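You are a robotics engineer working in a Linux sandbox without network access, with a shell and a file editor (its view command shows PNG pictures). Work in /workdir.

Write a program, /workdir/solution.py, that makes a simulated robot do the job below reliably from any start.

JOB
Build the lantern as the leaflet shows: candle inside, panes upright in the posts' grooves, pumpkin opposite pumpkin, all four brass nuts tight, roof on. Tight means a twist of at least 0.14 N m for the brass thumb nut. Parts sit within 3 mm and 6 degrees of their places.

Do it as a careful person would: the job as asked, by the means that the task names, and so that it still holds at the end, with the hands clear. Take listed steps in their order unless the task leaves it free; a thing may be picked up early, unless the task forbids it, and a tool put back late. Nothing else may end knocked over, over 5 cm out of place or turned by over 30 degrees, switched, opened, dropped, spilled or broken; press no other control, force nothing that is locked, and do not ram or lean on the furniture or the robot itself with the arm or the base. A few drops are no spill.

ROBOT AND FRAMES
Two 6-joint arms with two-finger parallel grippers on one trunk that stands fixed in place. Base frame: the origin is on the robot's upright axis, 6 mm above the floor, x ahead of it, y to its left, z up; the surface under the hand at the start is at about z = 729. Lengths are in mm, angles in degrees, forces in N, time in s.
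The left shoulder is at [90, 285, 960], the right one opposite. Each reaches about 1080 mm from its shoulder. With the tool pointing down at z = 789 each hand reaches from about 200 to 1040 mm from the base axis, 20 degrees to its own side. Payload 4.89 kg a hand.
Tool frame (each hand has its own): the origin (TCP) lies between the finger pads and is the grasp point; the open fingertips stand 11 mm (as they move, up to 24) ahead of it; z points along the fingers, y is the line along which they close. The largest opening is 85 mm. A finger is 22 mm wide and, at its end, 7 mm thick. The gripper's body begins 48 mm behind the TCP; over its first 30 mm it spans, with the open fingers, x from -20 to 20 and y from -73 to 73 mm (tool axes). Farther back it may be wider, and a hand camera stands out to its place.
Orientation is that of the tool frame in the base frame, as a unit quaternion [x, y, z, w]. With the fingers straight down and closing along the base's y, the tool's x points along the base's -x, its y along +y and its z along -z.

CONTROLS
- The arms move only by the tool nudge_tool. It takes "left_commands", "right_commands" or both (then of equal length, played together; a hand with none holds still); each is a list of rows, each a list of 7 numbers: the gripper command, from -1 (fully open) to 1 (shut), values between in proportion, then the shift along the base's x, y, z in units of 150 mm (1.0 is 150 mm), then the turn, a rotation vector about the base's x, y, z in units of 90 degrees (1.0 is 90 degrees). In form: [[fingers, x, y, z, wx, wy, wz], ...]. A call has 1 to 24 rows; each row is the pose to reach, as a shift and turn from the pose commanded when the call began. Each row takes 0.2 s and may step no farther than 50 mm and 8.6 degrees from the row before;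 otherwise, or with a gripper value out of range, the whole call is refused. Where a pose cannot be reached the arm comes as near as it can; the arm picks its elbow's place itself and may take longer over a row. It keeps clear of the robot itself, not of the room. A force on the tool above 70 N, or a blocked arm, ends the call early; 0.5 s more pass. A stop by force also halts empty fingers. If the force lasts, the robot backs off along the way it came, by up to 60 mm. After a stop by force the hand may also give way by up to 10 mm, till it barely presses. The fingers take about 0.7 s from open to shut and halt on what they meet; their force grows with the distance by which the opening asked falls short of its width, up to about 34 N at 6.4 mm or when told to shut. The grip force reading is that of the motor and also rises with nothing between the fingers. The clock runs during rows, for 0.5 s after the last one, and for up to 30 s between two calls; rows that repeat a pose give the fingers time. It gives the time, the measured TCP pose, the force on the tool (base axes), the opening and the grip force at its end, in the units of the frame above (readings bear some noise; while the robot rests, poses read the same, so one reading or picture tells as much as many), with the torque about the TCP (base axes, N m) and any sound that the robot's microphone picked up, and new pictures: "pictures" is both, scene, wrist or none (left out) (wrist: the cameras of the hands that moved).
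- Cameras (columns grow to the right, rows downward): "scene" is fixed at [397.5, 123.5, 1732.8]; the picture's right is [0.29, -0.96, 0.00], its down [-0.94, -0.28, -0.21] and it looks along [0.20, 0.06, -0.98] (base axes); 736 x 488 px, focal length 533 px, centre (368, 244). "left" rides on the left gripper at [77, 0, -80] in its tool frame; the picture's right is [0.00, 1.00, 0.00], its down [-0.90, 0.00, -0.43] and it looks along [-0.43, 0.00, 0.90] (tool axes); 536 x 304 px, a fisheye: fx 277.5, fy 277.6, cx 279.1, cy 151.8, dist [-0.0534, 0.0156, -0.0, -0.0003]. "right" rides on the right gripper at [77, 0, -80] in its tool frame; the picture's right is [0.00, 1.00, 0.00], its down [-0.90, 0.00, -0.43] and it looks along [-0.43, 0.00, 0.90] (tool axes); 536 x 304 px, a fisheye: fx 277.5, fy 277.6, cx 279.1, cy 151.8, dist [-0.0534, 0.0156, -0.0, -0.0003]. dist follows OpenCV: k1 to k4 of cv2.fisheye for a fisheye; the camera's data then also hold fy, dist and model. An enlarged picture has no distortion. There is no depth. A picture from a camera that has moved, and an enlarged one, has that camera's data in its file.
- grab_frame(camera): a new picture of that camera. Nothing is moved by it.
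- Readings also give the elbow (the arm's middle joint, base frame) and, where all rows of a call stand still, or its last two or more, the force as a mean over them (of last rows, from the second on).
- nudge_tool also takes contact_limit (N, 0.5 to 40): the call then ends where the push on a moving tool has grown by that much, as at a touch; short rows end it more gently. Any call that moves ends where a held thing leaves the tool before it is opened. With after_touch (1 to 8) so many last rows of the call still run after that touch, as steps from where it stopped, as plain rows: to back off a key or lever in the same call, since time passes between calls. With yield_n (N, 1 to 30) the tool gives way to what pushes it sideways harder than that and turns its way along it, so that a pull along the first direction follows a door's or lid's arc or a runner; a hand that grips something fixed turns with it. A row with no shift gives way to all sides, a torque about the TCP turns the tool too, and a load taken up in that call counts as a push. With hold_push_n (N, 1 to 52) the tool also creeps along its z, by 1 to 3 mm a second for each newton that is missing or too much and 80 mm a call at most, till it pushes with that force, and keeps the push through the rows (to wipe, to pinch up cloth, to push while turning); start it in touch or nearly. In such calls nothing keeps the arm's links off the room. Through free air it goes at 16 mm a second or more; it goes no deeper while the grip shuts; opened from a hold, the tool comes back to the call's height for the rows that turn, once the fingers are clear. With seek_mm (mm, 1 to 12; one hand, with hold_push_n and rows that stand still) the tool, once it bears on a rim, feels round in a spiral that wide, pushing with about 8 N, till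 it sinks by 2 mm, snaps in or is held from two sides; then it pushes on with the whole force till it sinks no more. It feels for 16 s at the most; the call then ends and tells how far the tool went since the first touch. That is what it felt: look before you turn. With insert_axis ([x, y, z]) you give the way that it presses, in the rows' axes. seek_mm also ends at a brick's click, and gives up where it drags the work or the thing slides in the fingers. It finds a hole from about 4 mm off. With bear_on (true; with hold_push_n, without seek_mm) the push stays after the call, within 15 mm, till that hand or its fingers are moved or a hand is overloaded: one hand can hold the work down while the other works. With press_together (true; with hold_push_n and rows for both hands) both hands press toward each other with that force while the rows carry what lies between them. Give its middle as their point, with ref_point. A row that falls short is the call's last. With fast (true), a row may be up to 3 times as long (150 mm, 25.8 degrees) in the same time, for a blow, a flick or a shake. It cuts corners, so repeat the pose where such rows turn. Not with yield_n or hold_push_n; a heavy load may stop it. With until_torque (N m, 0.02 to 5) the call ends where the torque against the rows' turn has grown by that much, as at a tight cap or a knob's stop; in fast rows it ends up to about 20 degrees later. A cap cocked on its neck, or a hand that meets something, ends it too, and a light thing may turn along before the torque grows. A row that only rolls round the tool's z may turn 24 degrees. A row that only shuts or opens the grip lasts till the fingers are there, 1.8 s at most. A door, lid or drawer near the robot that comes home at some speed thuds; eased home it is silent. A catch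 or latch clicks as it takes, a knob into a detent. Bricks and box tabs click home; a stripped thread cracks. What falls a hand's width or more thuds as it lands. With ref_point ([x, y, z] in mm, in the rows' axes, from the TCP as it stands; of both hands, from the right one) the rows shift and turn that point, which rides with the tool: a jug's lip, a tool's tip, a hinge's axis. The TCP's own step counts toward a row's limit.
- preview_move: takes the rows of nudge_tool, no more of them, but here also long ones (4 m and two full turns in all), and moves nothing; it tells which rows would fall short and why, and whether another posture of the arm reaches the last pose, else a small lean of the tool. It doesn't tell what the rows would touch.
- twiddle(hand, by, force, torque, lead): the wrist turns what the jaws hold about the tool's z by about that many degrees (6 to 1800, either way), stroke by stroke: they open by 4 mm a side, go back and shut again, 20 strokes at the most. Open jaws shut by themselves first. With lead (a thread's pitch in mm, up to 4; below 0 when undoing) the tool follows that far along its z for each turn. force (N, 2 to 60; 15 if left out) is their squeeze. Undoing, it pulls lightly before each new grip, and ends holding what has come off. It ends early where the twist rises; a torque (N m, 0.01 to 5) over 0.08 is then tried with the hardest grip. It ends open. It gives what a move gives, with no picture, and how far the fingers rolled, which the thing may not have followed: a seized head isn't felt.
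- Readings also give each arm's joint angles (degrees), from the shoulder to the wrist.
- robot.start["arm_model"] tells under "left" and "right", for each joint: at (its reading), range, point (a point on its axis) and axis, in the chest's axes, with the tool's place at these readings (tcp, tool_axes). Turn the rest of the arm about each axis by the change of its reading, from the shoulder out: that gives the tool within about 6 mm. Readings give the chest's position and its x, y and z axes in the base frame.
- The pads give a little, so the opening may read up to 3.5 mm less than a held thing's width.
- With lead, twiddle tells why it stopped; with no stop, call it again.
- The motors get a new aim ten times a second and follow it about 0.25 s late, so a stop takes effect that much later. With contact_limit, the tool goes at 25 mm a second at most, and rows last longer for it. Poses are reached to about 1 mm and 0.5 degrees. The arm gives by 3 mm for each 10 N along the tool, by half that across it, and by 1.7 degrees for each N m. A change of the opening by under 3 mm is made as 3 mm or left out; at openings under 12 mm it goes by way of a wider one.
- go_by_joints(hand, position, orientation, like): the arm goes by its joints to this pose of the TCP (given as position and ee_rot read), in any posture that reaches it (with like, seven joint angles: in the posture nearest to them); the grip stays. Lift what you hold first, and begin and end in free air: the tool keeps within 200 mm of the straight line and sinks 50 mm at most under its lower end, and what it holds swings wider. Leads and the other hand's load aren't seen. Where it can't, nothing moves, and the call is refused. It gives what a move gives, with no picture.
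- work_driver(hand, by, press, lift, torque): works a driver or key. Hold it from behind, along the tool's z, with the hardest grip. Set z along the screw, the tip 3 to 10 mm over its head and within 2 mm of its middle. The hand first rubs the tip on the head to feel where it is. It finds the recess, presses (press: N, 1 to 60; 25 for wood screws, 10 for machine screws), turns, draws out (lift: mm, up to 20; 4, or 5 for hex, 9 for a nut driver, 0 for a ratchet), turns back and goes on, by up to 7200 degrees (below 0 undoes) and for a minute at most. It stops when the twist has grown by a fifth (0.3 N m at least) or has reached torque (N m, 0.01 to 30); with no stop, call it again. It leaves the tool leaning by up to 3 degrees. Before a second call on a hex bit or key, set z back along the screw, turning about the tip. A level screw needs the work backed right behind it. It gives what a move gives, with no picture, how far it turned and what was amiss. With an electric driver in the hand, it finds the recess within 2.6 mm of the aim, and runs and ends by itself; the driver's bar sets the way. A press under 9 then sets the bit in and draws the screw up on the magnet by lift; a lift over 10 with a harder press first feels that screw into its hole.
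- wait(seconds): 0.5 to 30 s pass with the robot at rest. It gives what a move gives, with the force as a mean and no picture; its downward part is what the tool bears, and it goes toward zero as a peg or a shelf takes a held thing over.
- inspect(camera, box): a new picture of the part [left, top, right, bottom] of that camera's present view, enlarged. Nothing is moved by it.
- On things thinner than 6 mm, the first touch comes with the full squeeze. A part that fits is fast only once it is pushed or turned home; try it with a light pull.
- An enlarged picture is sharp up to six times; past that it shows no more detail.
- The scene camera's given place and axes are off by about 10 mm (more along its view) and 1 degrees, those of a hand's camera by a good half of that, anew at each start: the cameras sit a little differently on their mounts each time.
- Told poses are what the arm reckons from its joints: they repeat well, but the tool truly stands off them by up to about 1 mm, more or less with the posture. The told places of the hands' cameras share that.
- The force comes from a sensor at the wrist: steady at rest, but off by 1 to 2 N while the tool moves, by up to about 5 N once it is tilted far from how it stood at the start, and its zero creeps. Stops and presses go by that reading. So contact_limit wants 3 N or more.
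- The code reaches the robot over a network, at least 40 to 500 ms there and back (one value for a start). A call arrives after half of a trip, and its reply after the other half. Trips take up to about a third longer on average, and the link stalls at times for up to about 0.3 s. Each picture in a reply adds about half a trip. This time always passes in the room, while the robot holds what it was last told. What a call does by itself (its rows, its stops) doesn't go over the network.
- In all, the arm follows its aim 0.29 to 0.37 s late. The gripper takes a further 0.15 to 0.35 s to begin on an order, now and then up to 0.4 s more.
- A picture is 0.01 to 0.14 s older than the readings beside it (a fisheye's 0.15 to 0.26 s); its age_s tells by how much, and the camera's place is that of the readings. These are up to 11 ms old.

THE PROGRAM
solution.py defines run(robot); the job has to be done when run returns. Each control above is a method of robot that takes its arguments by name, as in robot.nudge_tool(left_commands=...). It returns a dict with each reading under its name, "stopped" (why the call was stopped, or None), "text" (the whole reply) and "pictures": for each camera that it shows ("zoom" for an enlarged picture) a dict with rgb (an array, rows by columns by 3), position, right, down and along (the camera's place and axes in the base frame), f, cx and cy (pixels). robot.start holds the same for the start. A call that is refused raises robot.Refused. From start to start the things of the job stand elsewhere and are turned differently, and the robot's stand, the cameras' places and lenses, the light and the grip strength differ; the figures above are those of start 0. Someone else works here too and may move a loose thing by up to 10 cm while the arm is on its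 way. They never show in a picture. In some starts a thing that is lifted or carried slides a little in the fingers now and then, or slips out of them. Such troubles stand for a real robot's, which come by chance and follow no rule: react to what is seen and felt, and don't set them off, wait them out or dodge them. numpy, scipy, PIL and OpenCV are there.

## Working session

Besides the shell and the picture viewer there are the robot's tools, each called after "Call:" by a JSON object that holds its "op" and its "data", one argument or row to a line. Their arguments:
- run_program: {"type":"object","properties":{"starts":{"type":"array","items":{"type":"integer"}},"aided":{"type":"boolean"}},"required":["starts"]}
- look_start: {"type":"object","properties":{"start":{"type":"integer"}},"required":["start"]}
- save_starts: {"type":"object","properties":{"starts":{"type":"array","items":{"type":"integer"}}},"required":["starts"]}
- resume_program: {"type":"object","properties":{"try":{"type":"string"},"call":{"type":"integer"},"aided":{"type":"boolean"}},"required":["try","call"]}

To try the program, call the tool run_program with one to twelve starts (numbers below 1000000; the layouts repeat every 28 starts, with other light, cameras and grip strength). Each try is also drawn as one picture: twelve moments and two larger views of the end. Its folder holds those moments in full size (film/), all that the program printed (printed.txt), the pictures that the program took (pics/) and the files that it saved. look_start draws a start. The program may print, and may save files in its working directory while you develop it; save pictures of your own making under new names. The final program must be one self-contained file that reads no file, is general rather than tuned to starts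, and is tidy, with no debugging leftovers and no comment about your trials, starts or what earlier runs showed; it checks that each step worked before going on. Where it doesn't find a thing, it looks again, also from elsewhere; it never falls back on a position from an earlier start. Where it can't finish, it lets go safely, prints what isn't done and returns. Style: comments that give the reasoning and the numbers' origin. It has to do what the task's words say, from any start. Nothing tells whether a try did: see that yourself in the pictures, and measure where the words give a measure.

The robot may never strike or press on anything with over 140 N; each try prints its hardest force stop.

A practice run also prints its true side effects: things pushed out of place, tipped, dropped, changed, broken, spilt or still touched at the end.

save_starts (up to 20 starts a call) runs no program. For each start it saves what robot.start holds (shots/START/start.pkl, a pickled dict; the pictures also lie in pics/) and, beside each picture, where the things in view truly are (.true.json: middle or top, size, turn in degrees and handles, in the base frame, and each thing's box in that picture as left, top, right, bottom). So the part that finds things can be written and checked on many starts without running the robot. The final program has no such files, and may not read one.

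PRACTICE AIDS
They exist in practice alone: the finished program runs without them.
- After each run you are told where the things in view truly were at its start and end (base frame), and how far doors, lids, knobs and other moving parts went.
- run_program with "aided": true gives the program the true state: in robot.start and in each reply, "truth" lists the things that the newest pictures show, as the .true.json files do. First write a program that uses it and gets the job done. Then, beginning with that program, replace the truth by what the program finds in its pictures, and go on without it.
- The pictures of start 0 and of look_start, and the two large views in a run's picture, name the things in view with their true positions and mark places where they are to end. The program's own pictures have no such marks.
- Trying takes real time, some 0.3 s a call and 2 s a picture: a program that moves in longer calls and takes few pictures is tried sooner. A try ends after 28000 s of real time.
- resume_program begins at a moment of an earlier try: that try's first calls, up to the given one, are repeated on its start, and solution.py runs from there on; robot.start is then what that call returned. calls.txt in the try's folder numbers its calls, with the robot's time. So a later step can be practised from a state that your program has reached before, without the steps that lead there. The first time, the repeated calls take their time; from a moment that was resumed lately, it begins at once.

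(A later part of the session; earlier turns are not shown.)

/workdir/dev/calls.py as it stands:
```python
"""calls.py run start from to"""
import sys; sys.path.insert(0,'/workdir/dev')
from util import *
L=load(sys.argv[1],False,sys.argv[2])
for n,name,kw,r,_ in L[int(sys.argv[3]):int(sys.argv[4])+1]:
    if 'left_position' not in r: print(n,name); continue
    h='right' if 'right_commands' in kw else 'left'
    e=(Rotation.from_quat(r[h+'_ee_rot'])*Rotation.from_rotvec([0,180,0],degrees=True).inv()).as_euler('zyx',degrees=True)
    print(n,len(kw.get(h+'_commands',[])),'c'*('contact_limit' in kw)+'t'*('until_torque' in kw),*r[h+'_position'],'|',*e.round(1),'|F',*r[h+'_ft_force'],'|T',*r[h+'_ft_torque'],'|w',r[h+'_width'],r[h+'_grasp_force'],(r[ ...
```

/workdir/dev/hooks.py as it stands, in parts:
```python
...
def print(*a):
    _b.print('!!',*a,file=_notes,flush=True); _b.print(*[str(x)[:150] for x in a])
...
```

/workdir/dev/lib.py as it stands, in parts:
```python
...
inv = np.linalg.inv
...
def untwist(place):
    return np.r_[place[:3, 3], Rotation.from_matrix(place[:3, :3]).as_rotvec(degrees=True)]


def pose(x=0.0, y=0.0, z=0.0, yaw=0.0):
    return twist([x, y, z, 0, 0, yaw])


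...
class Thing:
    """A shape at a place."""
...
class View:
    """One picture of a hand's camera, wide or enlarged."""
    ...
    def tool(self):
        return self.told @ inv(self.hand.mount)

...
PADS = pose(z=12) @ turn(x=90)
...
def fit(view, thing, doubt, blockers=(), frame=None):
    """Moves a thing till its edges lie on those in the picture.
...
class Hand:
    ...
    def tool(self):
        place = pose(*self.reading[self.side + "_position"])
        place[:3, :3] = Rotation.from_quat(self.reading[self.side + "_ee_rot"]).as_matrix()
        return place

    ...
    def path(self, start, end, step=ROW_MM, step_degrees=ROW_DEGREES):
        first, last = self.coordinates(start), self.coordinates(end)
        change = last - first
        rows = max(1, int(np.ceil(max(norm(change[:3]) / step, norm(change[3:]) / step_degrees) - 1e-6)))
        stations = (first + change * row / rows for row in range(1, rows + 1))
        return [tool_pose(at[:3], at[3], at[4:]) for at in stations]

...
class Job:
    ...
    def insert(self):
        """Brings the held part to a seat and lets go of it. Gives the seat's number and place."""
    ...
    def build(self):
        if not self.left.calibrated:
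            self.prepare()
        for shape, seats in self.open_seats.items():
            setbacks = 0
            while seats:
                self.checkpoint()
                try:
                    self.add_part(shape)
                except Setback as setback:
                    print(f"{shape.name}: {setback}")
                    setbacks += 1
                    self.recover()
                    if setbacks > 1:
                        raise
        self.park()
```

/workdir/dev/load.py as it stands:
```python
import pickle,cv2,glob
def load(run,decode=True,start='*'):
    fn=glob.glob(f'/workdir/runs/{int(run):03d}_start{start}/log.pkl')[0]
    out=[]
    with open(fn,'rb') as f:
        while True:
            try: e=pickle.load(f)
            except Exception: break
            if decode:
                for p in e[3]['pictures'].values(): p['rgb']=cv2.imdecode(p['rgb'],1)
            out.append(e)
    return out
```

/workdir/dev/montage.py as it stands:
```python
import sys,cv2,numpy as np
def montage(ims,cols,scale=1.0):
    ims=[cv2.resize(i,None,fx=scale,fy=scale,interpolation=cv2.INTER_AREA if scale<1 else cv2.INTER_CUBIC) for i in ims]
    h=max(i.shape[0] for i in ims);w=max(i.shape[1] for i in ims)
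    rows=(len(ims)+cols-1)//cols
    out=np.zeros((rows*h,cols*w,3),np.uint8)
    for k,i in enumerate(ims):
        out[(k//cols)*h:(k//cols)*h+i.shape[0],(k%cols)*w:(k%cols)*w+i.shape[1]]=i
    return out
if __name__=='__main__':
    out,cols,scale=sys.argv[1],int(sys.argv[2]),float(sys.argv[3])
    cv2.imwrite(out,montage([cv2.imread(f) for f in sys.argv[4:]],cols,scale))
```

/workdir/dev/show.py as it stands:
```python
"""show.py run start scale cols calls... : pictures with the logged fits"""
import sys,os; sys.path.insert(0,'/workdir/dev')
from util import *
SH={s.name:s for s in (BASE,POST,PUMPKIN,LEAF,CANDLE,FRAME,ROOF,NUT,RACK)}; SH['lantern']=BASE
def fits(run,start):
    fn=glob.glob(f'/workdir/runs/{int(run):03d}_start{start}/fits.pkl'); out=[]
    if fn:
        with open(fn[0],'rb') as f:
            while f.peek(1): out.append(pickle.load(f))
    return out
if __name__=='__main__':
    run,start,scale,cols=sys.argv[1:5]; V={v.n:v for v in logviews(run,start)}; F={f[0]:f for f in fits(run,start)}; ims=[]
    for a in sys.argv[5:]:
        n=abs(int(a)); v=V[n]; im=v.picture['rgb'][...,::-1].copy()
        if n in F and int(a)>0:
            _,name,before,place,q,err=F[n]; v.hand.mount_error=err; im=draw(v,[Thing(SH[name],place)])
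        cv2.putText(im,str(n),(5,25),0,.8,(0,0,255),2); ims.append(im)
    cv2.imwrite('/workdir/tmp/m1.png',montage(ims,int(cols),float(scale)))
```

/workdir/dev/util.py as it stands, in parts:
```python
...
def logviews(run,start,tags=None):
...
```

```bash
cd /workdir
for s in 5 6 7 8 9 10 11 12 14 15 16 17; do echo "== $s"; awk '/\?/{p=$2} /  load/{printf("\n%s %s:",$1,p); l=$0; gsub(/^[0-9]+ +load/,"",l); printf("%s\n     ",l)} /  slide/{printf(" s%s/%s",$4,$3)} /lowered/{printf(" h%s",$7)}' runs/020_start$s/notes.txt | grep -B1 -E ' s-?[0-9]' | grep -v '^--' | cut -c1-150 | grep -B1 -E ' s(0\.[5-9]|[1-9]|-0\.[5-9]|-[1-9])' | grep -v '^--'; done
```

```text
== 5
== 6
220 post?: [0.15 -0.12 -0.76 0.01 0.00 -0.33] 0.64 [-0.04 0.07 -0.00] 0.72 [-1.35 1.62 -0.68] 20.00
      s-0.66/0.64 h2.85 s-0.81/0.62 h2.87 s-0.76/0.62 h2.96 s-0.71/0.63 h2.86 s-0.81/0.61 h2.78 s-0.84/0.63 h2.97 s-0.72/0.63 h3.16 s-0.77/0.60 h2.97 
327 post?: [-0.11 0.04 -0.07 -0.03 0.01 0.14] 0.64 [0.88 -1.20 -0.00] 0.71 [-0.46 0.57 -0.58] 20.00
      s-0.09/0.53 h3.05 s-0.51/0.55 h2.97 s-0.02/0.52 h2.66 s-0.06/0.54 h2.66 s-0.08/0.53 h3.06 s-0.16/0.49 h2.87 s-0.06/0.53 h2.86 s-0.58/0.56 h2.86 
428 post?: [-0.05 -0.09 -0.09 -0.06 0.01 0.02] 0.69 [0.41 -0.48 -0.00] 0.75 [-0.56 0.62 -0.54] 20.00
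      s-0.18/0.65 h2.85 s-0.63/0.64 h2.87 s-0.20/0.62 h3.36 s-0.34/0.61 h3.06 s-0.56/0.65 h2.87 s-0.64/0.65 h2.76 s-0.36/0.60 h3.16 s-0.36/0.61 h3.16 
487 post?: [-0.07 0.04 -0.09 0.06 0.01 -0.16] 0.69 [0.57 -0.72 -0.00] 0.76 [-0.40 0.46 -0.54] 20.00
      s-0.30/0.60 h3.04 s-0.20/0.60 h3.16 s-0.31/0.59 h2.96 s-0.41/0.66 h2.87 s-0.52/0.64 h2.96 s-0.18/0.57 h2.96 s-0.26/0.60 h2.76 s-0.54/0.61 h2.66 
689 post?: [0.15 -0.15 -0.75 0.14 0.01 -0.18] 0.83 [0.10 -0.11 -0.01] 0.86 [-0.22 0.34 -0.24] 20.00
      s-0.70/0.80 h2.82 s-0.69/0.78 h3.05 s-0.66/0.81 h2.83 s-0.62/0.81 h2.83 s-0.58/0.80 h2.73 s-0.58/0.79 h2.84 s-0.59/0.81 h2.73 s-0.58/0.81 h2.93 
749 post?: [0.03 -0.10 -0.64 -0.12 -0.00 0.01] 0.84 [-0.16 0.19 -0.00] 0.84 [-0.28 0.35 -0.09] 20.00
      s-0.59/0.86 h95.82 s-0.59/0.85 h95.92 s-0.58/0.86 h96.02 s-0.58/0.86 h95.92 s-0.61/0.79 h2.72 s-0.60/0.78 h2.93 s-0.61/0.78 h2.74 s-0.61/0.83 h2
1108 nut?: [-0.40 -0.22 0.68 -0.00 0.00 0.59] 0.82 [-0.08 0.12 -0.00] 0.82 [-0.12 0.15 -0.17] 19.70
      s0.66/0.83 h4.70 s0.66/0.82 h4.70 s0.69/0.82 h4.70 s0.65/0.83 h5.00 s0.65/0.82 h5.40 h1.30
== 7
87 post?: [-0.38 0.33 -0.13 0.31 0.00 -0.08] 0.92 [0.18 -0.21 0.00] 0.84 [-0.98 0.89 -0.63] 20.00
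      s0.87/0.90 h3.98 s0.77/0.87 h4.00 s0.79/0.88 h4.10 s0.83/0.88 h4.20 s0.85/0.85 h4.10 s0.78/0.87 h4.10 s0.80/0.88 h4.29 s0.84/0.85 h4.19 s0.88/0.
263 post?: [2.37 -0.02 0.83 0.07 0.00 -0.05] 0.79 [-3.35 3.32 0.01] 0.84 [-2.80 2.64 0.32] 20.00
      s1.21/0.73 h2.44 s0.74/0.66 h2.68 s0.71/0.65 h2.58 s0.69/0.67 h2.64 s0.71/0.65 h2.44 s0.75/0.64 h2.57 s0.56/0.63 h2.67 s0.62/0.66 h2.54 s0.73/0.
== 8
304 post?: [0.91 0.04 0.92 0.10 -0.01 0.94] 0.74 [-0.63 1.35 0.00] 0.74 [-0.44 1.15 0.13] 20.00
      s1.69/0.64 h5.46 s1.69/0.62 h5.19 s1.60/0.62 h5.36 s0.90/0.65 h5.37 s1.68/0.63 h5.09 s1.67/0.64 h5.19 s1.59/0.61 h5.47 s1.57/0.66 h5.37 s1.65/0.
359 post?: [0.59 -0.02 0.90 0.08 -0.00 -0.02] 0.72 [-1.08 1.16 0.00] 0.70 [-1.06 1.15 0.02] 20.00
      s1.02/0.53 h98.26 s1.02/0.54 h98.46 s1.00/0.54 h98.36 s0.99/0.54 h98.16 s0.19/0.53 h5.16 s0.94/0.53 h5.19 s0.94/0.48 h5.10 s0.11/0.51 h5.45 s0.0
438 post?: [-0.08 0.01 0.90 0.01 -0.00 0.09] 0.71 [-0.82 0.92 -0.00] 0.70 [-0.98 1.12 -0.10] 20.00
      s0.28/0.52 h5.46 s0.89/0.53 h5.25 s0.97/0.53 h5.29 s0.99/0.51 h5.19 s0.15/0.56 h5.25 s0.04/0.56 h5.36 s0.89/0.54 h5.19 s0.92/0.52 h5.39 s0.11/0.
509 post?: [-0.01 0.04 0.08 -0.02 -0.00 0.48] 0.69 [-0.79 1.62 -0.00] 0.72 [-2.60 3.39 -1.06] 20.00
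      s0.84/0.55 h2.40 s0.82/0.55 h2.70 s0.80/0.56 h2.60 s0.85/0.57 h2.54 s0.83/0.55 h2.63 s0.74/0.55 h2.70 s0.75/0.57 h2.40 s0.78/0.60 h2.63
== 9
215 post?: [-1.00 -0.38 0.80 -0.01 0.00 1.22] 0.72 [-0.70 0.72 -0.00] 0.88 [-0.70 0.97 -0.98] 20.10
      s0.85/0.67 h97.06 s0.85/0.68 h4.06 s0.90/0.73 h4.17 s0.96/0.70 h4.16 s0.91/0.75 h4.08 s0.92/0.75 h4.09 s0.95/0.77 h3.87 s0.93/0.77 h4.06 s0.90/0
286 post?: [0.15 -0.01 0.80 -0.02 0.00 -0.04] 0.77 [-0.14 0.16 -0.01] 0.87 [-0.82 0.97 -0.54] 20.10
      s0.80/0.76 h96.85 s0.83/0.79 h96.95 s0.81/0.74 h3.85 s0.79/0.75 h4.09 s0.82/0.75 h4.07 s0.80/0.71 h3.96 s0.72/0.72 h3.87 s0.74/0.75 h4.09 s0.81/
368 post?: [0.52 -0.12 0.86 -0.06 0.00 0.25] 0.70 [-0.93 1.22 -0.00] 0.87 [-1.78 2.26 -0.84] 20.10
      s1.23/0.67 h98.15 s1.23/0.68 h98.35 s1.26/0.67 h98.55 s1.27/0.69 h98.15 s1.28/0.63 h5.35 s1.21/0.67 h5.16 s0.92/0.65 h5.06 s1.02/0.66 h5.27 s1.2
== 10
== 11
62 candle?: [-0.14 0.16 0.09 -0.11 0.00 -0.02] 0.67 [-0.13 0.17 -0.00] 0.68 [-0.14 0.20 -0.08] 38.00
      s3.91/0.65 h-0.06
107 post?: [0.36 0.28 0.92 0.08 -0.00 0.53] 0.66 [-0.46 0.72 -0.00] 0.81 [-1.53 1.82 -0.59] 20.10
      s0.64/0.54 h2.02 s0.75/0.63 h4.95 s1.04/0.57 h5.24 s1.03/0.58 h5.13 s0.94/0.58 h5.25 s1.00/0.58 h5.05 s1.36/0.63 h5.14 s1.39/0.63 h5.03 s1.42/0.
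157 post?: [0.07 -0.02 0.88 0.07 -0.00 0.58] 0.61 [-0.24 0.38 -0.00] 0.81 [-1.70 1.96 -0.74] 20.10
      s0.75/0.59 h5.12 s1.10/0.58 h5.23 s0.76/0.62 h5.04 s0.79/0.60 h5.05 s0.78/0.56 h5.13 s0.84/0.57 h5.03 s0.70/0.62 h5.24 s0.80/0.58 h5.25 s0.80/0.
222 post?: [0.12 -0.04 0.85 0.01 0.00 -0.16] 0.55 [-0.17 0.25 -0.00] 0.81 [-1.82 2.01 -0.86] 20.10
      s0.67/0.53 h2.02 s0.95/0.58 h4.92 s0.71/0.60 h5.05 s0.79/0.57 h5.14 s0.73/0.57 h5.03 s0.94/0.57 h5.22 s0.79/0.58 h5.14 s0.81/0.60 h4.95 s0.80/0.
321 post?: [-1.42 0.41 0.82 0.13 0.00 -0.56] 0.57 [1.75 -1.53 -0.01] 0.85 [0.06 0.22 -0.88] 20.10
      s0.98/0.61 h110.28 s0.99/0.63 h96.27 s0.97/0.64 h3.37 s0.95/0.65 h3.37 s0.96/0.66 h3.08 s0.96/0.67 h3.42 s0.93/0.64 h3.40 s0.94/0.66 h3.26 s0.96
465 post?: [0.84 -0.05 -0.86 0.05 0.01 0.47] 0.62 [0.22 -0.41 -0.00] 0.74 [-1.63 1.81 -0.87] 20.10
      s-0.47/0.63 h3.28 s-0.48/0.69 h3.18 s-0.45/0.68 h3.30 s-0.81/0.56 h3.40 s-0.47/0.62 h3.19 s-0.48/0.68 h3.28 s-0.97/0.58 h3.30 s-0.50/0.63 h3.29 
== 12
237 post?: [0.94 -0.08 -0.81 -0.27 0.00 0.51] 0.71 [-0.05 0.06 -0.01] 0.80 [-1.04 1.04 -0.57] 20.00
      s-0.71/0.64 h2.30 s-0.80/0.66 h2.21 s-0.70/0.70 h2.41 s-0.70/0.67 h2.41 s-0.68/0.66 h2.21 s-0.69/0.71 h2.21 s-0.69/0.69 h2.21 s-0.68/0.67 h2.41 
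== 14
249 post?: [0.48 -0.02 -0.67 0.00 -0.00 0.18] 0.74 [-0.17 0.19 -0.00] 0.75 [-0.29 0.32 -0.08] 20.10
      s-0.61/0.76 h96.10 s-0.62/0.75 h96.10 s-0.62/0.75 h96.00 s-0.64/0.74 h96.10 s-0.68/0.73 h96.00 s-0.71/0.74 h96.10 s-0.68/0.72 h3.30 s-0.72/0.67 
367 post?: [0.07 -0.01 -0.68 -0.27 -0.01 0.28] 0.75 [-0.14 0.14 0.00] 0.79 [-1.75 1.50 -0.89] 20.10
      s-0.66/0.76 h95.87 s-0.68/0.76 h95.77 s-0.70/0.75 h95.87 s-0.68/0.68 h2.67 s-0.69/0.66 h2.48 s-0.70/0.69 h2.58 s-0.69/0.68 h2.78 s-0.70/0.75 h2.
442 post?: [0.40 -0.03 0.17 0.19 -0.01 0.33] 0.73 [-0.42 0.42 -0.00] 0.80 [-2.27 1.98 -1.01] 20.10
      s0.21/0.71 h96.87 s0.21/0.71 h97.07 s1.39/0.64 h2.17 s1.35/0.68 h5.08 s1.33/0.70 h5.38 s1.35/0.69 h5.39 s1.36/0.63 h5.19 s1.31/0.68 h4.98 s1.28/
515 post?: [0.44 0.08 0.04 0.06 0.00 0.31] 0.73 [-0.68 1.41 -0.00] 0.77 [-2.66 3.17 -1.12] 20.10
      s0.82/0.63 h4.98 s0.11/0.54 h5.07 s0.58/0.65 h5.20 s0.63/0.58 h4.80 s0.55/0.63 h4.87 s0.51/0.68 h4.77 s0.59/0.65 h4.91 s0.60/0.58 h4.90 s0.56/0.
603 post?: [-0.46 -0.03 0.97 -0.05 -0.01 -0.08] 0.78 [-0.26 0.27 -0.00] 0.78 [-2.06 1.82 -1.00] 20.10
      s1.00/0.76 h2.50 s0.96/0.75 h2.41 s0.94/0.75 h2.30 s0.96/0.76 h2.32 s0.93/0.76 h2.32 s0.89/0.74 h2.31 s0.88/0.73 h2.11 s0.91/0.74 h2.32
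== 15
118 post?: [0.83 -0.07 -0.01 0.05 -0.00 0.76] 0.47 [-2.05 -1.80 0.00] 0.47 [-1.98 -1.97 0.15] 20.10
      s2.60/0.50 h4.40 s2.55/0.50 h1.89
145 post?: [-0.03 0.44 -0.03 0.10 0.00 0.50] 0.67 [0.40 -0.45 -0.00] 0.81 [-1.07 1.48 -0.77] 20.10
      s0.22/0.68 h3.36 s0.23/0.71 h3.18 s0.21/0.73 h3.59 s1.33/0.73 h4.48 s1.30/0.71 h4.27 s1.30/0.72 h4.27 s1.30/0.72 h4.39 s1.26/0.67 h4.18 s1.26/0.
214 post?: [-0.55 -0.09 0.01 -0.18 -0.00 1.23] 0.34 [-0.10 11.32 0.00] 0.74 [0.43 19.72 0.19] 20.10
      s8.95/0.52 h-0.76
610 roof?: [-0.14 0.35 -0.06 -0.07 0.00 0.04] 0.63 [0.08 -0.16 -0.00] 0.63 [-0.03 -0.26 -0.32] 16.70
      s-0.48/0.62 h5.40 s-0.46/0.63 h5.70 s-0.48/0.62 h5.70 s-0.50/0.63 h6.10 h0.80
== 16
85 post?: [-1.02 -0.01 -0.84 0.14 0.00 -0.28] 0.68 [0.74 -0.76 -0.00] 0.72 [0.13 -0.05 -0.33] 20.20
      s-0.75/0.62 h94.99 s-0.84/0.57 h94.99 s-0.80/0.60 h95.09 h-0.81
220 post?: [0.35 0.20 -0.80 0.39 0.01 0.51] 0.61 [-0.07 0.14 -0.01] 0.80 [-1.63 1.86 -0.82] 20.20
      s-0.75/0.66 h3.28 s-0.82/0.67 h3.00 s-0.73/0.67 h3.19 s-0.62/0.64 h3.09 h0.30
== 17
307 post?: [1.57 -0.16 0.83 0.06 -0.00 -0.25] 0.81 [-1.38 3.64 0.00] 0.82 [-1.16 3.37 0.13] 20.00
      s0.05/0.77 h3.21 s0.03/0.74 h3.23 s0.03/0.77 h2.92 s-0.05/0.72 h3.23 s2.43/0.69 h3.01 s-0.07/0.69 h2.90 s-0.04/0.71 h3.00 s-0.09/0.69 h3.01 s-0.
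```

```bash
cd /workdir && cat > tmp/ld.py <<'E'
import sys; sys.path.insert(0,'/workdir/dev')
from util import *
from show import fits,SH
D=[]
for run,start in [(20,s) for s in (5,6,7,8,9,10,11,12,14,15,16,17)]+[(16,s) for s in (1,2,3,4)]:
    V={v.n:v for v in logviews(run,start)}; F=fits(run,start)
    notes=[l.replace('[',' ').replace(']',' ').split() for l in open(f'runs/{run:03d}_start{start}/notes.txt')]
    fresh=False
    for i,w in enumerate(notes):
        if len(w)<2: continue
        if w[1]=='gripped': fresh=True
        if w[1]=='load' and fresh:
            fresh=False; n=int(w[0]); f=[f for f in F if f[0]==n][0]; v=V[n]
            hs=[]
            for u in notes[i+1:]:
                if len(u)>1 and u[1] in('load','checkpoint'): break
                if len(u)>1 and u[1]=='lowered': hs.append(float(u[6]))
            D.append(dict(run=run,start=start,n=n,name=f[1],place=f[2],err=f[5],pic=v.picture,mount=v.hand.mount,opening=v.opening,hs=hs,side=v.hand.side))
pickle.dump(D,open('tmp/loads.pkl','wb')); print(len(D))
E
python3 tmp/ld.py
cat > tmp/ld2.py <<'E'
import sys; sys.path.insert(0,'/workdir/dev')
from util import *
from show import SH
import types
def mkview(d):
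    h=types.SimpleNamespace(width=d['opening'],load=None,grip=None,mount=d['mount'],mount_error=d['err']); return View(d['pic'],h)
D=pickle.load(open('/workdir/tmp/loads.pkl','rb'))
if __name__=='__main__':
  for name in sys.argv[1:]:
    for d in D:
        if not d['name'].startswith(name): continue
        v=mkview(d); s=SH[d['name']]; P=d['place']; pads=v.tool@PADS
        def best(starts,doubt):
            q,p=max((fit(v,Thing(s,pads@pose(x,z)@inv(pads)@P),doubt,frame=pads) for x,z in starts),key=lambda e:e[0])
            return q,untwist(inv(pads)@p@inv(P)@pads)
        qz,z=best([(0,z) for z in np.arange(-1.5,22,1.5)],(.05,3,.3,.3,1,.02))
        qx,x=best([(x,0) for x in np.arange(-2,2.1,1)],(1.5,.05,.3,.3,1,.02))
        print(d['start'],d['n'],d['name'][:4],f'z {qz:.2f} {z[1]:5.2f} | x {qx:.2f} {x[0]:5.2f} |',d['hs'][:1],d['hs'][-1:])
E
python3 tmp/ld2.py post
```

```text
190
5 85 post z 0.66  0.06 | x 0.67  0.11 | [-0.01] [-0.01]
5 108 post z 0.75 -0.13 | x 0.75 -0.10 | [2.64] [-0.15]
5 133 post z 0.80 -0.24 | x 0.78 -0.21 | [-0.16] [-0.16]
5 155 post z 0.80 -0.12 | x 0.79 -0.09 | [2.92] [2.94]
6 82 post z 0.81 -0.17 | x 0.79 -0.12 | [2.93] [3.34]
6 220 post z 0.60 -0.56 | x 0.54 -0.42 | [2.85] [2.87]
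6 428 post z 0.66 -0.20 | x 0.65 -0.13 | [2.85] [2.87]
6 561 post z 0.76 -0.29 | x 0.74 -0.22 | [2.93] [2.85]
6 689 post z 0.82 -0.59 | x 0.76 -0.52 | [2.82] [2.94]
7 87 post z 0.90 -0.54 | x 0.88 -0.48 | [3.98] [4.21]
7 162 post z 0.86 -0.04 | x 0.86 -0.02 | [3.19] [3.3]
7 358 post z 0.76 -0.11 | x 0.74 -0.03 | [-0.14] [-0.14]
8 124 post z 0.69 -0.34 | x 0.69 -0.35 | [95.95] [2.86]
8 280 post z 0.75  0.12 | x 0.79  0.20 | [-0.06] [-0.06]
8 304 post z 0.68  2.52 | x 0.41  1.01 | [5.46] [5.19]
8 565 post z 0.64  0.43 | x 0.76  0.53 | [0.12] [0.12]
8 591 post z 0.80 -0.09 | x 0.81 -0.13 | [96.45] [0.46]
9 87 post z 0.68  0.30 | x 0.63  0.24 | [96.82] [1.14]
9 130 post z 0.79 -0.12 | x 0.79 -0.09 | [110.05] [0.16]
9 191 post z 0.79 -0.69 | x 0.70 -0.60 | [-0.49] [-0.49]
9 215 post z 0.62 -0.00 | x 0.65 -0.13 | [97.06] [4.16]
10 84 post z 0.67  0.08 | x 0.66 -0.50 | [3.03] [3.33]
10 217 post z 0.67 -0.66 | x 0.57 -0.65 | [2.63] [2.73]
10 349 post z 0.79  0.11 | x 0.79  0.08 | [0.66] [0.66]
10 371 post z 0.83 -0.39 | x 0.79 -0.37 | [-0.0] [-0.0]
11 83 post z 0.72  0.04 | x 0.72  0.05 | [0.61] [0.61]
11 107 post z 0.57  1.50 | x 0.40  1.14 | [2.02] [5.25]
11 321 post z 0.57 -0.38 | x 0.54 -0.40 | [110.28] [3.26]
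11 534 post z 0.74 -0.44 | x 0.72 -0.45 | [0.15] [0.15]
11 559 post z 0.62 -0.41 | x 0.61 -0.45 | [0.17] [0.17]
12 121 post z 0.74 -0.15 | x 0.75 -0.16 | [-0.04] [-0.04]
12 145 post z 0.76 -0.20 | x 0.73 -0.12 | [-0.43] [-0.43]
12 168 post z 0.62 -0.96 | x 0.61 -1.00 | [95.2] [2.4]
12 412 post z 0.62 -0.51 | x 0.60 -0.57 | [95.5] [-0.6]
14 84 post z 0.78 -0.40 | x 0.79 -0.42 | [0.35] [0.35]
14 106 post z 0.71 -0.16 | x 0.71 -0.15 | [3.17] [0.38]
14 131 post z 0.76  3.72 | x 0.47  1.58 | [3.19] [3.22]
14 367 post z 0.74 -0.59 | x 0.67 -0.61 | [95.87] [3.99]
15 85 post z 0.65 -0.44 | x 0.55 -0.47 | [95.93] [0.35]
15 116 post z 0.62 20.40 | x 0.36 -2.72 | [] []
15 145 post z 0.71  0.35 | x 0.69  0.30 | [3.36] [4.17]
15 214 post z 0.71 19.60 | x 0.33 -0.49 | [-0.76] [-0.76]
15 238 post z 0.65 -0.19 | x 0.68 -0.13 | [96.53] [3.44]
16 85 post z 0.62 -1.92 | x 0.61 -1.88 | [94.99] [-0.81]
16 123 post z 0.62 -0.72 | x 0.67 -0.67 | [0.34] [0.34]
16 144 post z 0.80 -0.16 | x 0.81 -0.15 | [3.37] [3.09]
16 220 post z 0.53 -0.33 | x 0.53 -0.14 | [3.28] [0.3]
17 84 post z 0.76 -0.37 | x 0.74 -0.34 | [3.23] [3.05]
17 186 post z 0.73 -0.33 | x 0.76 -0.30 | [95.73] [2.94]
17 307 post z 0.78  4.67 | x 0.35  1.88 | [3.21] [3.01]
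17 382 post z 0.70 -0.49 | x 0.69 -0.33 | [-0.11] [-0.11]
1 88 post z 0.76 -0.43 | x 0.77 -0.37 | [0.17] [0.17]
1 120 post z 0.77 -0.49 | x 0.79 -0.47 | [2.82] [2.92]
1 221 post z 0.74 -0.08 | x 0.73 -0.02 | [0.2] [0.2]
1 271 post z 0.74  0.08 | x 0.75  0.12 | [98.71] [2.5]
2 85 post z 0.72 -0.07 | x 0.72 -0.03 | [0.37] [0.37]
2 109 post z 0.77 -0.25 | x 0.75 -0.19 | [3.11] [0.11]
2 159 post z 0.54 -0.26 | x 0.52 -0.21 | [0.82] [0.82]
3 125 post z 0.78 -0.56 | x 0.71 -0.63 | [95.32] [-0.58]
3 151 post z 0.73 -0.02 | x 0.73  0.05 | [0.2] [0.2]
3 171 post z 0.76  1.41 | x 0.56  1.44 | [96.2] [0.2]
3 197 post z 0.78  0.41 | x 0.74  0.41 | [0.07] [0.07]
4 89 post z 0.75 -0.52 | x 0.78 -0.52 | [95.95] [0.05]
4 111 post z 0.66 -0.35 | x 0.68 -0.31 | [0.29] [0.29]
4 134 post z 0.67 -0.30 | x 0.70 -0.30 | [0.37] [0.37]
4 158 post z 0.67 -0.48 | x 0.72 -0.47 | [96.04] [0.34]
```

```bash
cd /workdir && cat > tmp/ld3.py <<'E'
import sys,copy; sys.path.insert(0,'/workdir/tmp')
from ld2 import *
def part(s,lo,hi):
    t=copy.copy(s); keep=((s.points[:,2]>=lo)&(s.points[:,2]<=hi))|(abs(s.tangents[:,2])>.9); t.points=s.points[keep]; t.tangents=s.tangents[keep]; return t
for name in sys.argv[1:]:
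    R=[]
    for d in D:
        if not d['name'].startswith(name): continue
        v=mkview(d); s=SH[d['name']]; P=d['place']; pads=v.tool@PADS
        def best(s,starts,doubt):
            q,p=max((fit(v,Thing(s,pads@pose(x,z)@inv(pads)@P),doubt,frame=pads) for x,z in starts),key=lambda e:e[0])
            return q,untwist(inv(pads)@p@inv(P)@pads)
        qz,z=best(s,[(0,z) for z in np.arange(0,22,1.5)],(.05,3,.3,.3,1,.02))
        qx,x=best(s,[(x,0) for x in (-1,0,1)],(1.5,.05,.3,.3,1,.02))
        qf,f=best(part(s,-1,6.5),[(0,0)],(1.5,.05,.3,.3,1,.02))
        R.append(f"{d['start']}/{d['n']} z{z[1]:.1f}({qz*100:.0f}) x{x[0]:.1f}({qx*100:.0f}) f{f[0]:.1f} h{d['hs'][0] if d['hs'] else -9:.1f}")
    print(name); 
    for i in range(0,len(R),4): print(' | '.join(R[i:i+4]))
E
python3 tmp/ld3.py post candle pumpkin leaf frame nut roof
```

```text
post
5/85 z0.1(66) x0.1(67) f0.1 h-0.0 | 5/108 z-0.1(75) x-0.1(75) f0.1 h2.6 | 5/133 z-0.2(80) x-0.2(78) f-0.0 h-0.2 | 5/155 z-0.1(80) x-0.1(79) f-0.0 h2.9
6/82 z-0.2(81) x-0.1(79) f-0.0 h2.9 | 6/220 z-0.6(60) x-0.4(54) f-0.1 h2.9 | 6/428 z-0.2(66) x-0.1(65) f0.2 h2.9 | 6/561 z-0.3(76) x-0.2(74) f-0.0 h2.9
6/689 z-0.6(82) x-0.5(76) f0.0 h2.8 | 7/87 z-0.5(90) x-0.5(88) f-0.4 h4.0 | 7/162 z-0.0(86) x-0.0(86) f-0.1 h3.2 | 7/358 z-0.1(76) x-0.0(74) f0.3 h-0.1
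8/124 z-0.3(69) x-0.4(69) f-0.2 h96.0 | 8/280 z0.1(75) x0.2(79) f0.2 h-0.1 | 8/304 z2.5(68) x1.0(41) f1.1 h5.5 | 8/565 z0.4(64) x0.5(76) f0.5 h0.1
8/591 z-0.1(80) x-0.1(81) f-0.2 h96.5 | 9/87 z0.3(68) x0.2(63) f-0.1 h96.8 | 9/130 z-0.1(79) x-0.1(79) f0.0 h110.0 | 9/191 z-0.7(79) x-0.6(70) f-0.3 h-0.5
9/215 z-0.0(62) x-0.1(65) f0.1 h97.1 | 10/84 z0.1(67) x-0.4(62) f-0.5 h3.0 | 10/217 z-0.7(67) x-0.7(57) f-0.3 h2.6 | 10/349 z0.1(79) x0.1(78) f-0.0 h0.7
10/371 z-0.4(83) x-0.4(79) f-0.1 h-0.0 | 11/83 z0.0(72) x0.1(72) f0.1 h0.6 | 11/107 z1.5(57) x1.1(40) f0.6 h2.0 | 11/321 z-0.4(55) x-0.4(54) f0.1 h110.3
11/534 z-0.4(74) x-0.4(72) f-0.2 h0.1 | 11/559 z-0.4(62) x-0.4(61) f0.1 h0.2 | 12/121 z-0.1(74) x-0.2(75) f-0.1 h-0.0 | 12/145 z-0.2(76) x-0.1(73) f0.0 h-0.4
12/168 z-1.0(62) x-1.0(61) f-0.3 h95.2 | 12/412 z-0.5(61) x-0.5(59) f-0.0 h95.5 | 14/84 z-0.4(78) x-0.4(79) f-0.4 h0.3 | 14/106 z-0.2(71) x-0.2(71) f-0.1 h3.2
14/131 z3.7(76) x1.6(46) f1.6 h3.2 | 14/367 z-0.6(74) x-0.6(67) f-0.3 h95.9 | 15/85 z-0.4(65) x-0.5(55) f-0.1 h95.9 | 15/116 z20.4(62) x-1.0(27) f-0.9 h-9.0
15/145 z0.3(71) x0.3(69) f0.3 h3.4 | 15/214 z19.6(71) x-0.5(33) f-0.5 h-0.8 | 15/238 z-0.2(65) x-0.1(68) f-0.0 h96.5 | 16/85 z-0.7(40) x-1.9(61) f-0.9 h95.0
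16/123 z-0.7(62) x-0.7(67) f-0.5 h0.3 | 16/144 z-0.2(80) x-0.1(81) f-0.2 h3.4 | 16/220 z-0.3(53) x-0.3(52) f0.1 h3.3 | 17/84 z-0.4(76) x-0.3(74) f-0.2 h3.2
17/186 z-0.3(73) x-0.3(76) f-0.2 h95.7 | 17/307 z4.7(78) x1.9(34) f1.9 h3.2 | 17/382 z-0.5(70) x-0.3(69) f-0.2 h-0.1 | 1/88 z-0.4(76) x-0.4(77) f-0.3 h0.2
1/120 z-0.5(77) x-0.5(79) f-0.4 h2.8 | 1/221 z-0.1(74) x-0.0(73) f0.2 h0.2 | 1/271 z0.1(74) x0.1(75) f0.2 h98.7 | 2/85 z-0.1(72) x-0.0(72) f0.0 h0.4
2/109 z-0.3(77) x-0.2(75) f0.0 h3.1 | 2/159 z-0.3(54) x-0.3(51) f0.1 h0.8 | 3/125 z-0.6(78) x-0.6(70) f-0.1 h95.3 | 3/151 z-0.0(73) x0.0(73) f0.2 h0.2
3/171 z1.4(76) x0.8(55) f0.8 h96.2 | 3/197 z0.4(78) x0.4(74) f0.3 h0.1 | 4/89 z-0.5(75) x-0.5(78) f-0.4 h96.0 | 4/111 z-0.3(66) x-0.3(67) f-0.3 h0.3
4/134 z-0.3(67) x-0.3(70) f-0.3 h0.4 | 4/158 z-0.5(67) x-0.5(72) f-0.4 h96.0
candle
5/64 z-0.3(70) x-0.2(66) f-0.2 h-0.6 | 6/60 z0.0(67) x-0.1(67) f-0.1 h-0.2 | 7/64 z-0.7(75) x-0.6(81) f-0.5 h-0.4 | 8/87 z0.2(75) x-0.0(74) f-0.2 h0.4
8/105 z3.7(81) x1.3(44) f1.4 h-0.2 | 9/64 z-0.3(67) x-0.4(77) f-0.5 h-0.1 | 10/64 z0.1(73) x0.1(76) f0.0 h-0.1 | 11/62 z-0.0(69) x-0.1(69) f-0.1 h-0.1
12/97 z-0.5(76) x-0.5(77) f-0.5 h-0.8 | 14/62 z0.1(78) x0.0(78) f-0.2 h-0.0 | 15/62 z1.5(58) x0.3(48) f0.3 h1.8 | 16/62 z-0.0(75) x-0.2(77) f-0.3 h0.1
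17/62 z-0.6(72) x-0.5(77) f-0.4 h-0.4 | 1/64 z-0.4(71) x-0.5(82) f-0.6 h-0.0 | 2/64 z-0.6(59) x-0.6(72) f-0.7 h-0.2 | 3/85 z0.6(62) x0.6(81) f0.6 h0.5
3/101 z0.0(74) x-0.1(75) f-0.1 h-0.3 | 4/64 z-0.4(69) x-0.5(75) f-0.4 h-0.4
pumpkin
5/230 z-0.5(83) x-0.4(84) f-0.5 h-0.8 | 5/250 z-0.7(79) x-0.6(76) f-0.7 h-0.9 | 6/840 z0.1(82) x0.1(82) f-0.2 h-0.1 | 6/861 z-0.4(78) x-0.4(78) f-0.6 h-0.7
8/639 z-2.1(65) x-0.7(75) f-1.0 h-0.4 | 8/663 z0.0(74) x0.0(74) f-0.4 h-0.1 | 10/394 z-0.5(69) x-0.6(72) f-0.8 h-0.3 | 10/416 z0.1(71) x0.1(71) f-0.5 h0.1
11/583 z-0.4(75) x-0.4(82) f-0.6 h-0.4 | 11/605 z0.5(84) x0.3(82) f0.0 h-0.1 | 15/346 z0.3(75) x-0.2(71) f-0.1 h0.4 | 15/368 z0.3(79) x0.2(75) f-0.2 h0.3
16/266 z-0.1(79) x0.1(80) f-0.0 h-0.4 | 16/286 z-0.2(77) x-0.5(77) f0.0 h-1.0 | 17/408 z0.7(75) x1.0(85) f0.9 h-0.2 | 17/430 z-0.6(73) x-0.6(81) f-0.7 h-0.2
1/335 z-0.1(76) x-0.1(76) f-0.6 h0.2 | 1/354 z-0.4(71) x-0.3(74) f-0.8 h0.0 | 3/220 z0.3(74) x-0.4(81) f-0.3 h-1.8 | 3/241 z-0.2(77) x-0.7(81) f-0.4 h-0.2
4/196 z-0.3(82) x-0.2(78) f-0.4 h-0.4 | 4/217 z-0.4(82) x-0.1(76) f-0.2 h-0.7
leaf
5/271 z-1.0(85) x-0.5(75) f-0.5 h-1.5 | 5/293 z-0.2(85) x-0.2(88) f-0.2 h-0.4 | 6/883 z-0.1(76) x-0.0(76) f-0.4 h-0.3 | 6/907 z0.1(82) x0.1(83) f-0.0 h-0.3
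8/686 z-0.2(73) x-0.7(79) f-0.7 h-0.1 | 8/706 z-0.2(74) x-0.1(74) f-0.6 h-0.2 | 10/438 z-0.7(63) x-0.5(73) f-0.5 h-0.3 | 10/462 z-2.0(57) x-0.8(71) f-0.8 h-0.3
11/627 z-0.6(70) x-0.4(77) f-0.6 h-0.1 | 11/651 z2.3(64) x0.6(64) f0.6 h-0.3 | 15/388 z0.5(84) x0.3(76) f-0.1 h0.2 | 15/408 z0.2(80) x0.1(78) f-0.3 h0.4
16/305 z-0.0(74) x0.1(76) f-0.0 h-0.4 | 16/324 z0.1(79) x0.1(77) f-0.3 h-0.2 | 17/450 z0.6(64) x0.0(62) f-0.4 h0.7 | 17/472 z1.1(66) x0.5(78) f0.4 h-0.4
1/377 z-0.2(73) x-0.2(73) f-0.6 h0.2 | 1/403 z-0.2(73) x-0.4(77) f-0.5 h-0.2 | 3/260 z0.4(62) x0.2(60) f-0.3 h-1.8 | 3/284 z0.0(70) x-0.0(70) f-0.2 h-0.2
4/237 z-1.3(68) x-0.6(83) f-0.6 h-0.2 | 4/259 z-1.6(65) x-0.8(83) f-0.8 h-0.5
frame
5/316 z0.3(93) x0.1(91) f0.1 h0.9 | 6/930 z0.3(93) x0.1(93) f0.2 h0.8 | 8/729 z0.2(94) x-0.0(94) f-0.0 h0.8 | 10/481 z0.4(93) x0.2(92) f0.1 h1.2
11/675 z1.0(84) x0.6(88) f0.6 h1.4 | 15/431 z0.5(89) x0.2(88) f0.1 h1.1 | 16/343 z0.0(91) x0.1(91) f0.0 h0.6 | 17/496 z0.8(84) x0.6(91) f0.6 h1.0
1/424 z-0.2(93) x-0.2(94) f-0.2 h0.8 | 3/305 z-0.1(95) x-0.1(95) f-0.1 h0.5 | 4/279 z-0.3(95) x-0.2(96) f-0.1 h0.6
nut
5/392 z0.2(76) x0.2(75) f0.0 h0.1 | 5/412 z-0.1(89) x-0.1(90) f-0.2 h0.8 | 5/481 z-0.1(90) x-0.1(90) f-0.2 h0.7 | 5/504 z0.0(90) x0.0(90) f-0.0 h4.2
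5/537 z-0.3(90) x-0.2(91) f-0.3 h0.4 | 6/953 z0.4(86) x0.2(85) f0.2 h6.0 | 6/1086 z0.8(86) x0.6(77) f0.4 h0.0 | 6/1108 z0.1(78) x0.1(78) f-0.0 h4.7
6/1162 z-0.3(87) x-0.2(87) f-0.2 h0.8 | 10/503 z0.0(89) x0.0(89) f-0.1 h0.8 | 10/577 z-0.1(86) x-0.1(87) f-0.2 h0.5 | 10/596 z-1.1(84) x-0.9(85) f-0.8 h0.1
10/620 z0.2(82) x0.1(80) f0.0 h1.3 | 10/643 z0.3(87) x0.2(86) f0.1 h4.8 | 11/695 z0.5(72) x0.4(72) f0.4 h4.8 | 11/786 z0.7(79) x0.5(73) f0.3 h1.4
11/807 z0.6(75) x0.5(67) f0.2 h1.8 | 11/832 z0.5(82) x0.4(76) f0.2 h1.2 | 15/453 z0.2(81) x0.1(80) f0.1 h0.9 | 15/497 z-0.0(80) x-0.1(80) f-0.1 h1.2
15/521 z-0.1(82) x-0.1(82) f-0.0 h0.7 | 15/546 z0.2(85) x0.1(86) f0.2 h5.2 | 16/365 z-0.2(79) x-0.2(80) f-0.3 h1.0 | 16/409 z-0.1(78) x-0.1(79) f-0.2 h0.6
16/429 z0.1(78) x0.1(77) f-0.1 h0.7 | 16/503 z0.2(83) x0.1(81) f-0.0 h-0.5 | 16/525 z-0.2(76) x-0.2(78) f-0.3 h1.1 | 17/518 z3.3(80) x2.1(45) f1.8 h0.5
17/573 z0.4(88) x0.3(88) f0.3 h1.0 | 17/593 z-2.0(84) x-1.5(68) f-1.3 h-1.1 | 17/615 z-0.0(79) x-0.1(80) f-0.1 h1.0 | 1/445 z-0.1(89) x-0.1(89) f-0.1 h0.7
1/500 z0.2(87) x0.1(86) f0.1 h4.1 | 3/326 z-0.1(80) x-0.1(81) f-0.2 h0.6 | 3/381 z0.3(85) x0.2(82) f0.1 h1.1 | 3/404 z0.6(81) x0.5(80) f0.4 h0.1
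3/427 z-0.1(83) x-0.1(84) f-0.2 h0.8 | 4/301 z-0.2(85) x-0.2(87) f-0.2 h4.5 | 4/356 z-0.0(83) x-0.1(84) f-0.2 h0.5 | 4/382 z-0.0(81) x-0.0(81) f-0.1 h-0.0
4/406 z-0.2(84) x-0.2(84) f-0.2 h0.6
roof
5/561 z0.2(82) x0.2(88) f0.2 h5.2 | 10/682 z0.1(88) x0.1(89) f0.1 h0.8 | 11/856 z0.4(66) x0.3(69) f0.2 h1.1 | 15/610 z-0.3(62) x-0.2(61) f-0.2 h5.4
16/550 z-0.0(74) x0.0(73) f0.0 h0.5 | 17/656 z0.2(68) x0.1(68) f-0.3 h0.0 | 17/672 z0.4(80) x0.3(87) f-0.4 h-9.0 | 17/789 z-0.1(84) x0.1(85) f0.1 h-9.0
3/450 z0.5(85) x0.2(78) f0.1 h0.9 | 4/431 z-0.2(88) x-0.1(87) f-0.0 h5.5
```

```bash
cd /workdir && python3 - <<'E'
import glob,numpy as np
np.set_printoptions(precision=2,suppress=True,linewidth=200)
pairs=[];first=[]
for fn in sorted(glob.glob('runs/020_*/notes.txt')):
    seq=[]
    for l in open(fn):
        w=l.replace('[',' ').replace(']',' ').split()
        if len(w)<2: continue
        if '?' in l: part=w[1]
        if w[1]=='lowered':
            o=np.array(w[2:4],float); b=np.array(w[4:6],float); h=float(w[6]); t=np.array(w[7:9],float)
            if not seq: first.append((part[:4],*(b-o),*t))
            if part.startswith('post') and h<10 and seq and seq[-1][1]<10: continue
            seq.append((b-o,h))
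        if w[1] in('load','checkpoint'):
            if len(seq)>2: print(fn[14:16],part,*[f'{d}' for d,h in seq[:8]])
            pairs+=[(a[0],b[0]) for a,b in zip(seq,seq[1:]) if abs(a[1]-b[1])<6]
            seq=[]
P=np.array(pairs); print(len(P),P.std(axis=0),[np.corrcoef(P[:,0,k],P[:,1,k])[0,1] for k in(0,1)])
for n in set(f[0] for f in first): A=np.array([f[1:] for f in first if f[0]==n]); print(n,len(A),A.mean(0),A.std(0))
E
```

```text
10 nut? [-0.15 -0.15] [-0.45  0.05] [ 0.15 -0.15] [-0.75  0.09]
11 post? [-0.07  0.1 ] [ 0.2  -0.85] [-0.17 -0.09]
11 post? [ 0.26 -0.41] [-0.14  0.19] [ 0.16 -0.31] [-0.44 -0.01]
11 nut? [-0.38 -0.5 ] [-0.58 -0.4 ] [-0.18 -0.1 ] [-0.48  0.1 ] [-0.38 -0.4 ] [-0.33 -1.01]
12 post? [-0.33 -0.36] [ 0.27 -0.06] [0.17 0.24] [0.   0.26] [ 0.37 -0.36] [0.17 0.04] [0.4  0.16] [ 0.5  -0.46]
12 post? [0.39 0.19] [-0.11  0.09] [-0.24 -0.18] [-0.04  0.62] [ 0.16 -0.08] [-0.24  0.12]
14 post? [-0.35  0.49] [0.02 0.18] [-0.05 -0.11] [0.22 0.08] [-0.17  0.25] [-0.07 -0.05] [-0.07  0.25] [-0.08 -0.32]
14 post? [-0.7   0.21] [-0.3  -0.39] [ 0.4  -0.19] [0.   0.51] [-0.38 -0.02] [0.4  0.31] [-0.08  0.38]
14 post? [0.01 0.88] [-0.51  0.05] [0.29 0.75] [ 0.19 -0.05]
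14 post? [0.34 0.33] [ 0.17 -0.25] [0.24 0.13]
15 post? [-0.25 -0.08] [-0.26  0.43] [-0.06  0.13]
15 post? [ 0.24 -0.34] [0.64 0.06] [ 0.04 -0.04] [-0.46 -0.04]
15 nut? [-0.28  0.15] [-0.58  0.05] [-0.08 -0.15] [-0.38 -0.05] [ 0.02 -0.35] [ 0.62 -0.15]
16 post? [ 0.1  -0.25] [-0.2  -0.15] [-0.7  -0.15] [0.2  0.15]
17 post? [-0.09  0.18] [-0.17  0.29] [ 0.51 -0.02]
5/ nut? [ 0.1  -0.48] [0.1  0.12] [-0.6  -0.18]
6/ post? [-0.73  0.06] [-0.44  0.06] [ 0.06 -0.14] [-0.22  0.  ] [ 0.66 -0.14]
6/ nut? [ 0.11 -0.02] [-0.09  0.08] [-0.19 -0.12] [-0.49 -0.12] [-0.29 -0.22] [-0.09 -0.02]
6/ nut? [-0.22  0.12] [-0.02  0.12] [-0.22  0.72] [-0.52  0.42] [-0.62  0.12] [ 0.48 -0.28] [-1.42  0.02]
6/ nut? [-0.22  0.12] [-0.26 -0.06] [-0.84  0.29] [-0.66 -0.26] [-0.16 -0.16] [0.32 0.48]
8/ post? [-0.23 -0.36] [ 0.24 -0.49] [ 0.04 -0.49] [-0.21 -0.22] [0.41 0.15]
8/ post? [ 0.1  -0.17] [0.   0.23] [-0.6  -0.07] [-0.1  -0.17] [0.1  0.03]
8/ post? [ 0.16 -0.15] [ 0.16 -0.05] [ 0.16 -0.45] [-0.04 -0.85]
9/ post? [0.16 0.15] [ 0.36 -0.05] [-0.64  0.41]
9/ post? [-0.69 -0.12] [ 0.01 -0.12] [-0.19 -0.12]
9/ post? [0.42 0.22] [0.15 0.65] [ 0.35 -0.15]
9/ post? [0.33 0.34] [ 0.41 -0.43] [-0.19 -0.23] [ 0.01 -0.13] [ 0.53 -0.06]
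88 [[0.32 0.28]
 [0.37 0.3 ]] [np.float64(0.1537819662311963), np.float64(0.11565573698367758)]
pump 16 [0.17 0.05 0.   0.04] [0.31 0.25 0.1  0.13]
lant 2 [ 0.38 -0.08  0.04 -0.17] [0.03 0.13 0.01 0.01]
post 96 [ 0.12 -0.04 -0.01  0.  ] [0.36 0.32 0.14 0.13]
cand 13 [ 0.06 -0.1   0.01  0.05] [0.39 0.37 0.12 0.1 ]
leaf 16 [ 0.11 -0.03 -0.04 -0.01] [0.37 0.29 0.14 0.11]
fram 8 [ 0.19 -0.17  0.04 -0.02] [0.4  0.39 0.08 0.12]
roof 6 [ 0.11  0.06  0.02 -0.06] [0.25 0.31 0.11 0.18]
nut? 34 [-0.03 -0.06  0.05 -0.03] [0.44 0.42 0.17 0.15]
```

```bash
cd /workdir && grep -n -A14 '^11[89][0-9] checkpoint' runs/020_start6/notes.txt | cut -c1-200 | tail -30; python3 dev/calls.py 20 6 1185 1230 | cut -c1-170 | grep -v inspect
```

```text
465:1181 checkpoint
466-1184 nut? 0.90 0.97 [873.20 -182.06 740.90 0.00 0.01 -8.08]
467-1184   cost 0.07
468-!! nut: the right hand did not arrive: stopped in row 9 (right hand): the force on the tool passed its limit at 155 N (the readings are from after the stop); the commanded pose is now the measured
469-!! GAVE UP the right hand did not arrive: stopped in row 9 (right hand): the force on the tool passed its limit at 155 N (the readings are from after the stop); the commanded pose is now the measu
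1185 9  874.3 -179.7 876.3 | -7.0 -1.0 1.2 |F -3.6 0.1 1.4 |T 0.0 -0.19 0.1 |w 30.7 0.1 row 9 (right hand): the force on the tool passed it
1186 3  874.1 -179.7 876.5 | -7.2 -0.8 1.0 |F -4.0 0.1 2.1 |T 0.02 -0.18 0.13 |w 30.7 0.1 
1187 4  874.7 -179.4 940.9 | -7.3 -0.6 0.9 |F 0.5 -0.2 -1.0 |T 0.02 0.07 0.01 |w 30.7 0.0 
1188 grab_frame
```

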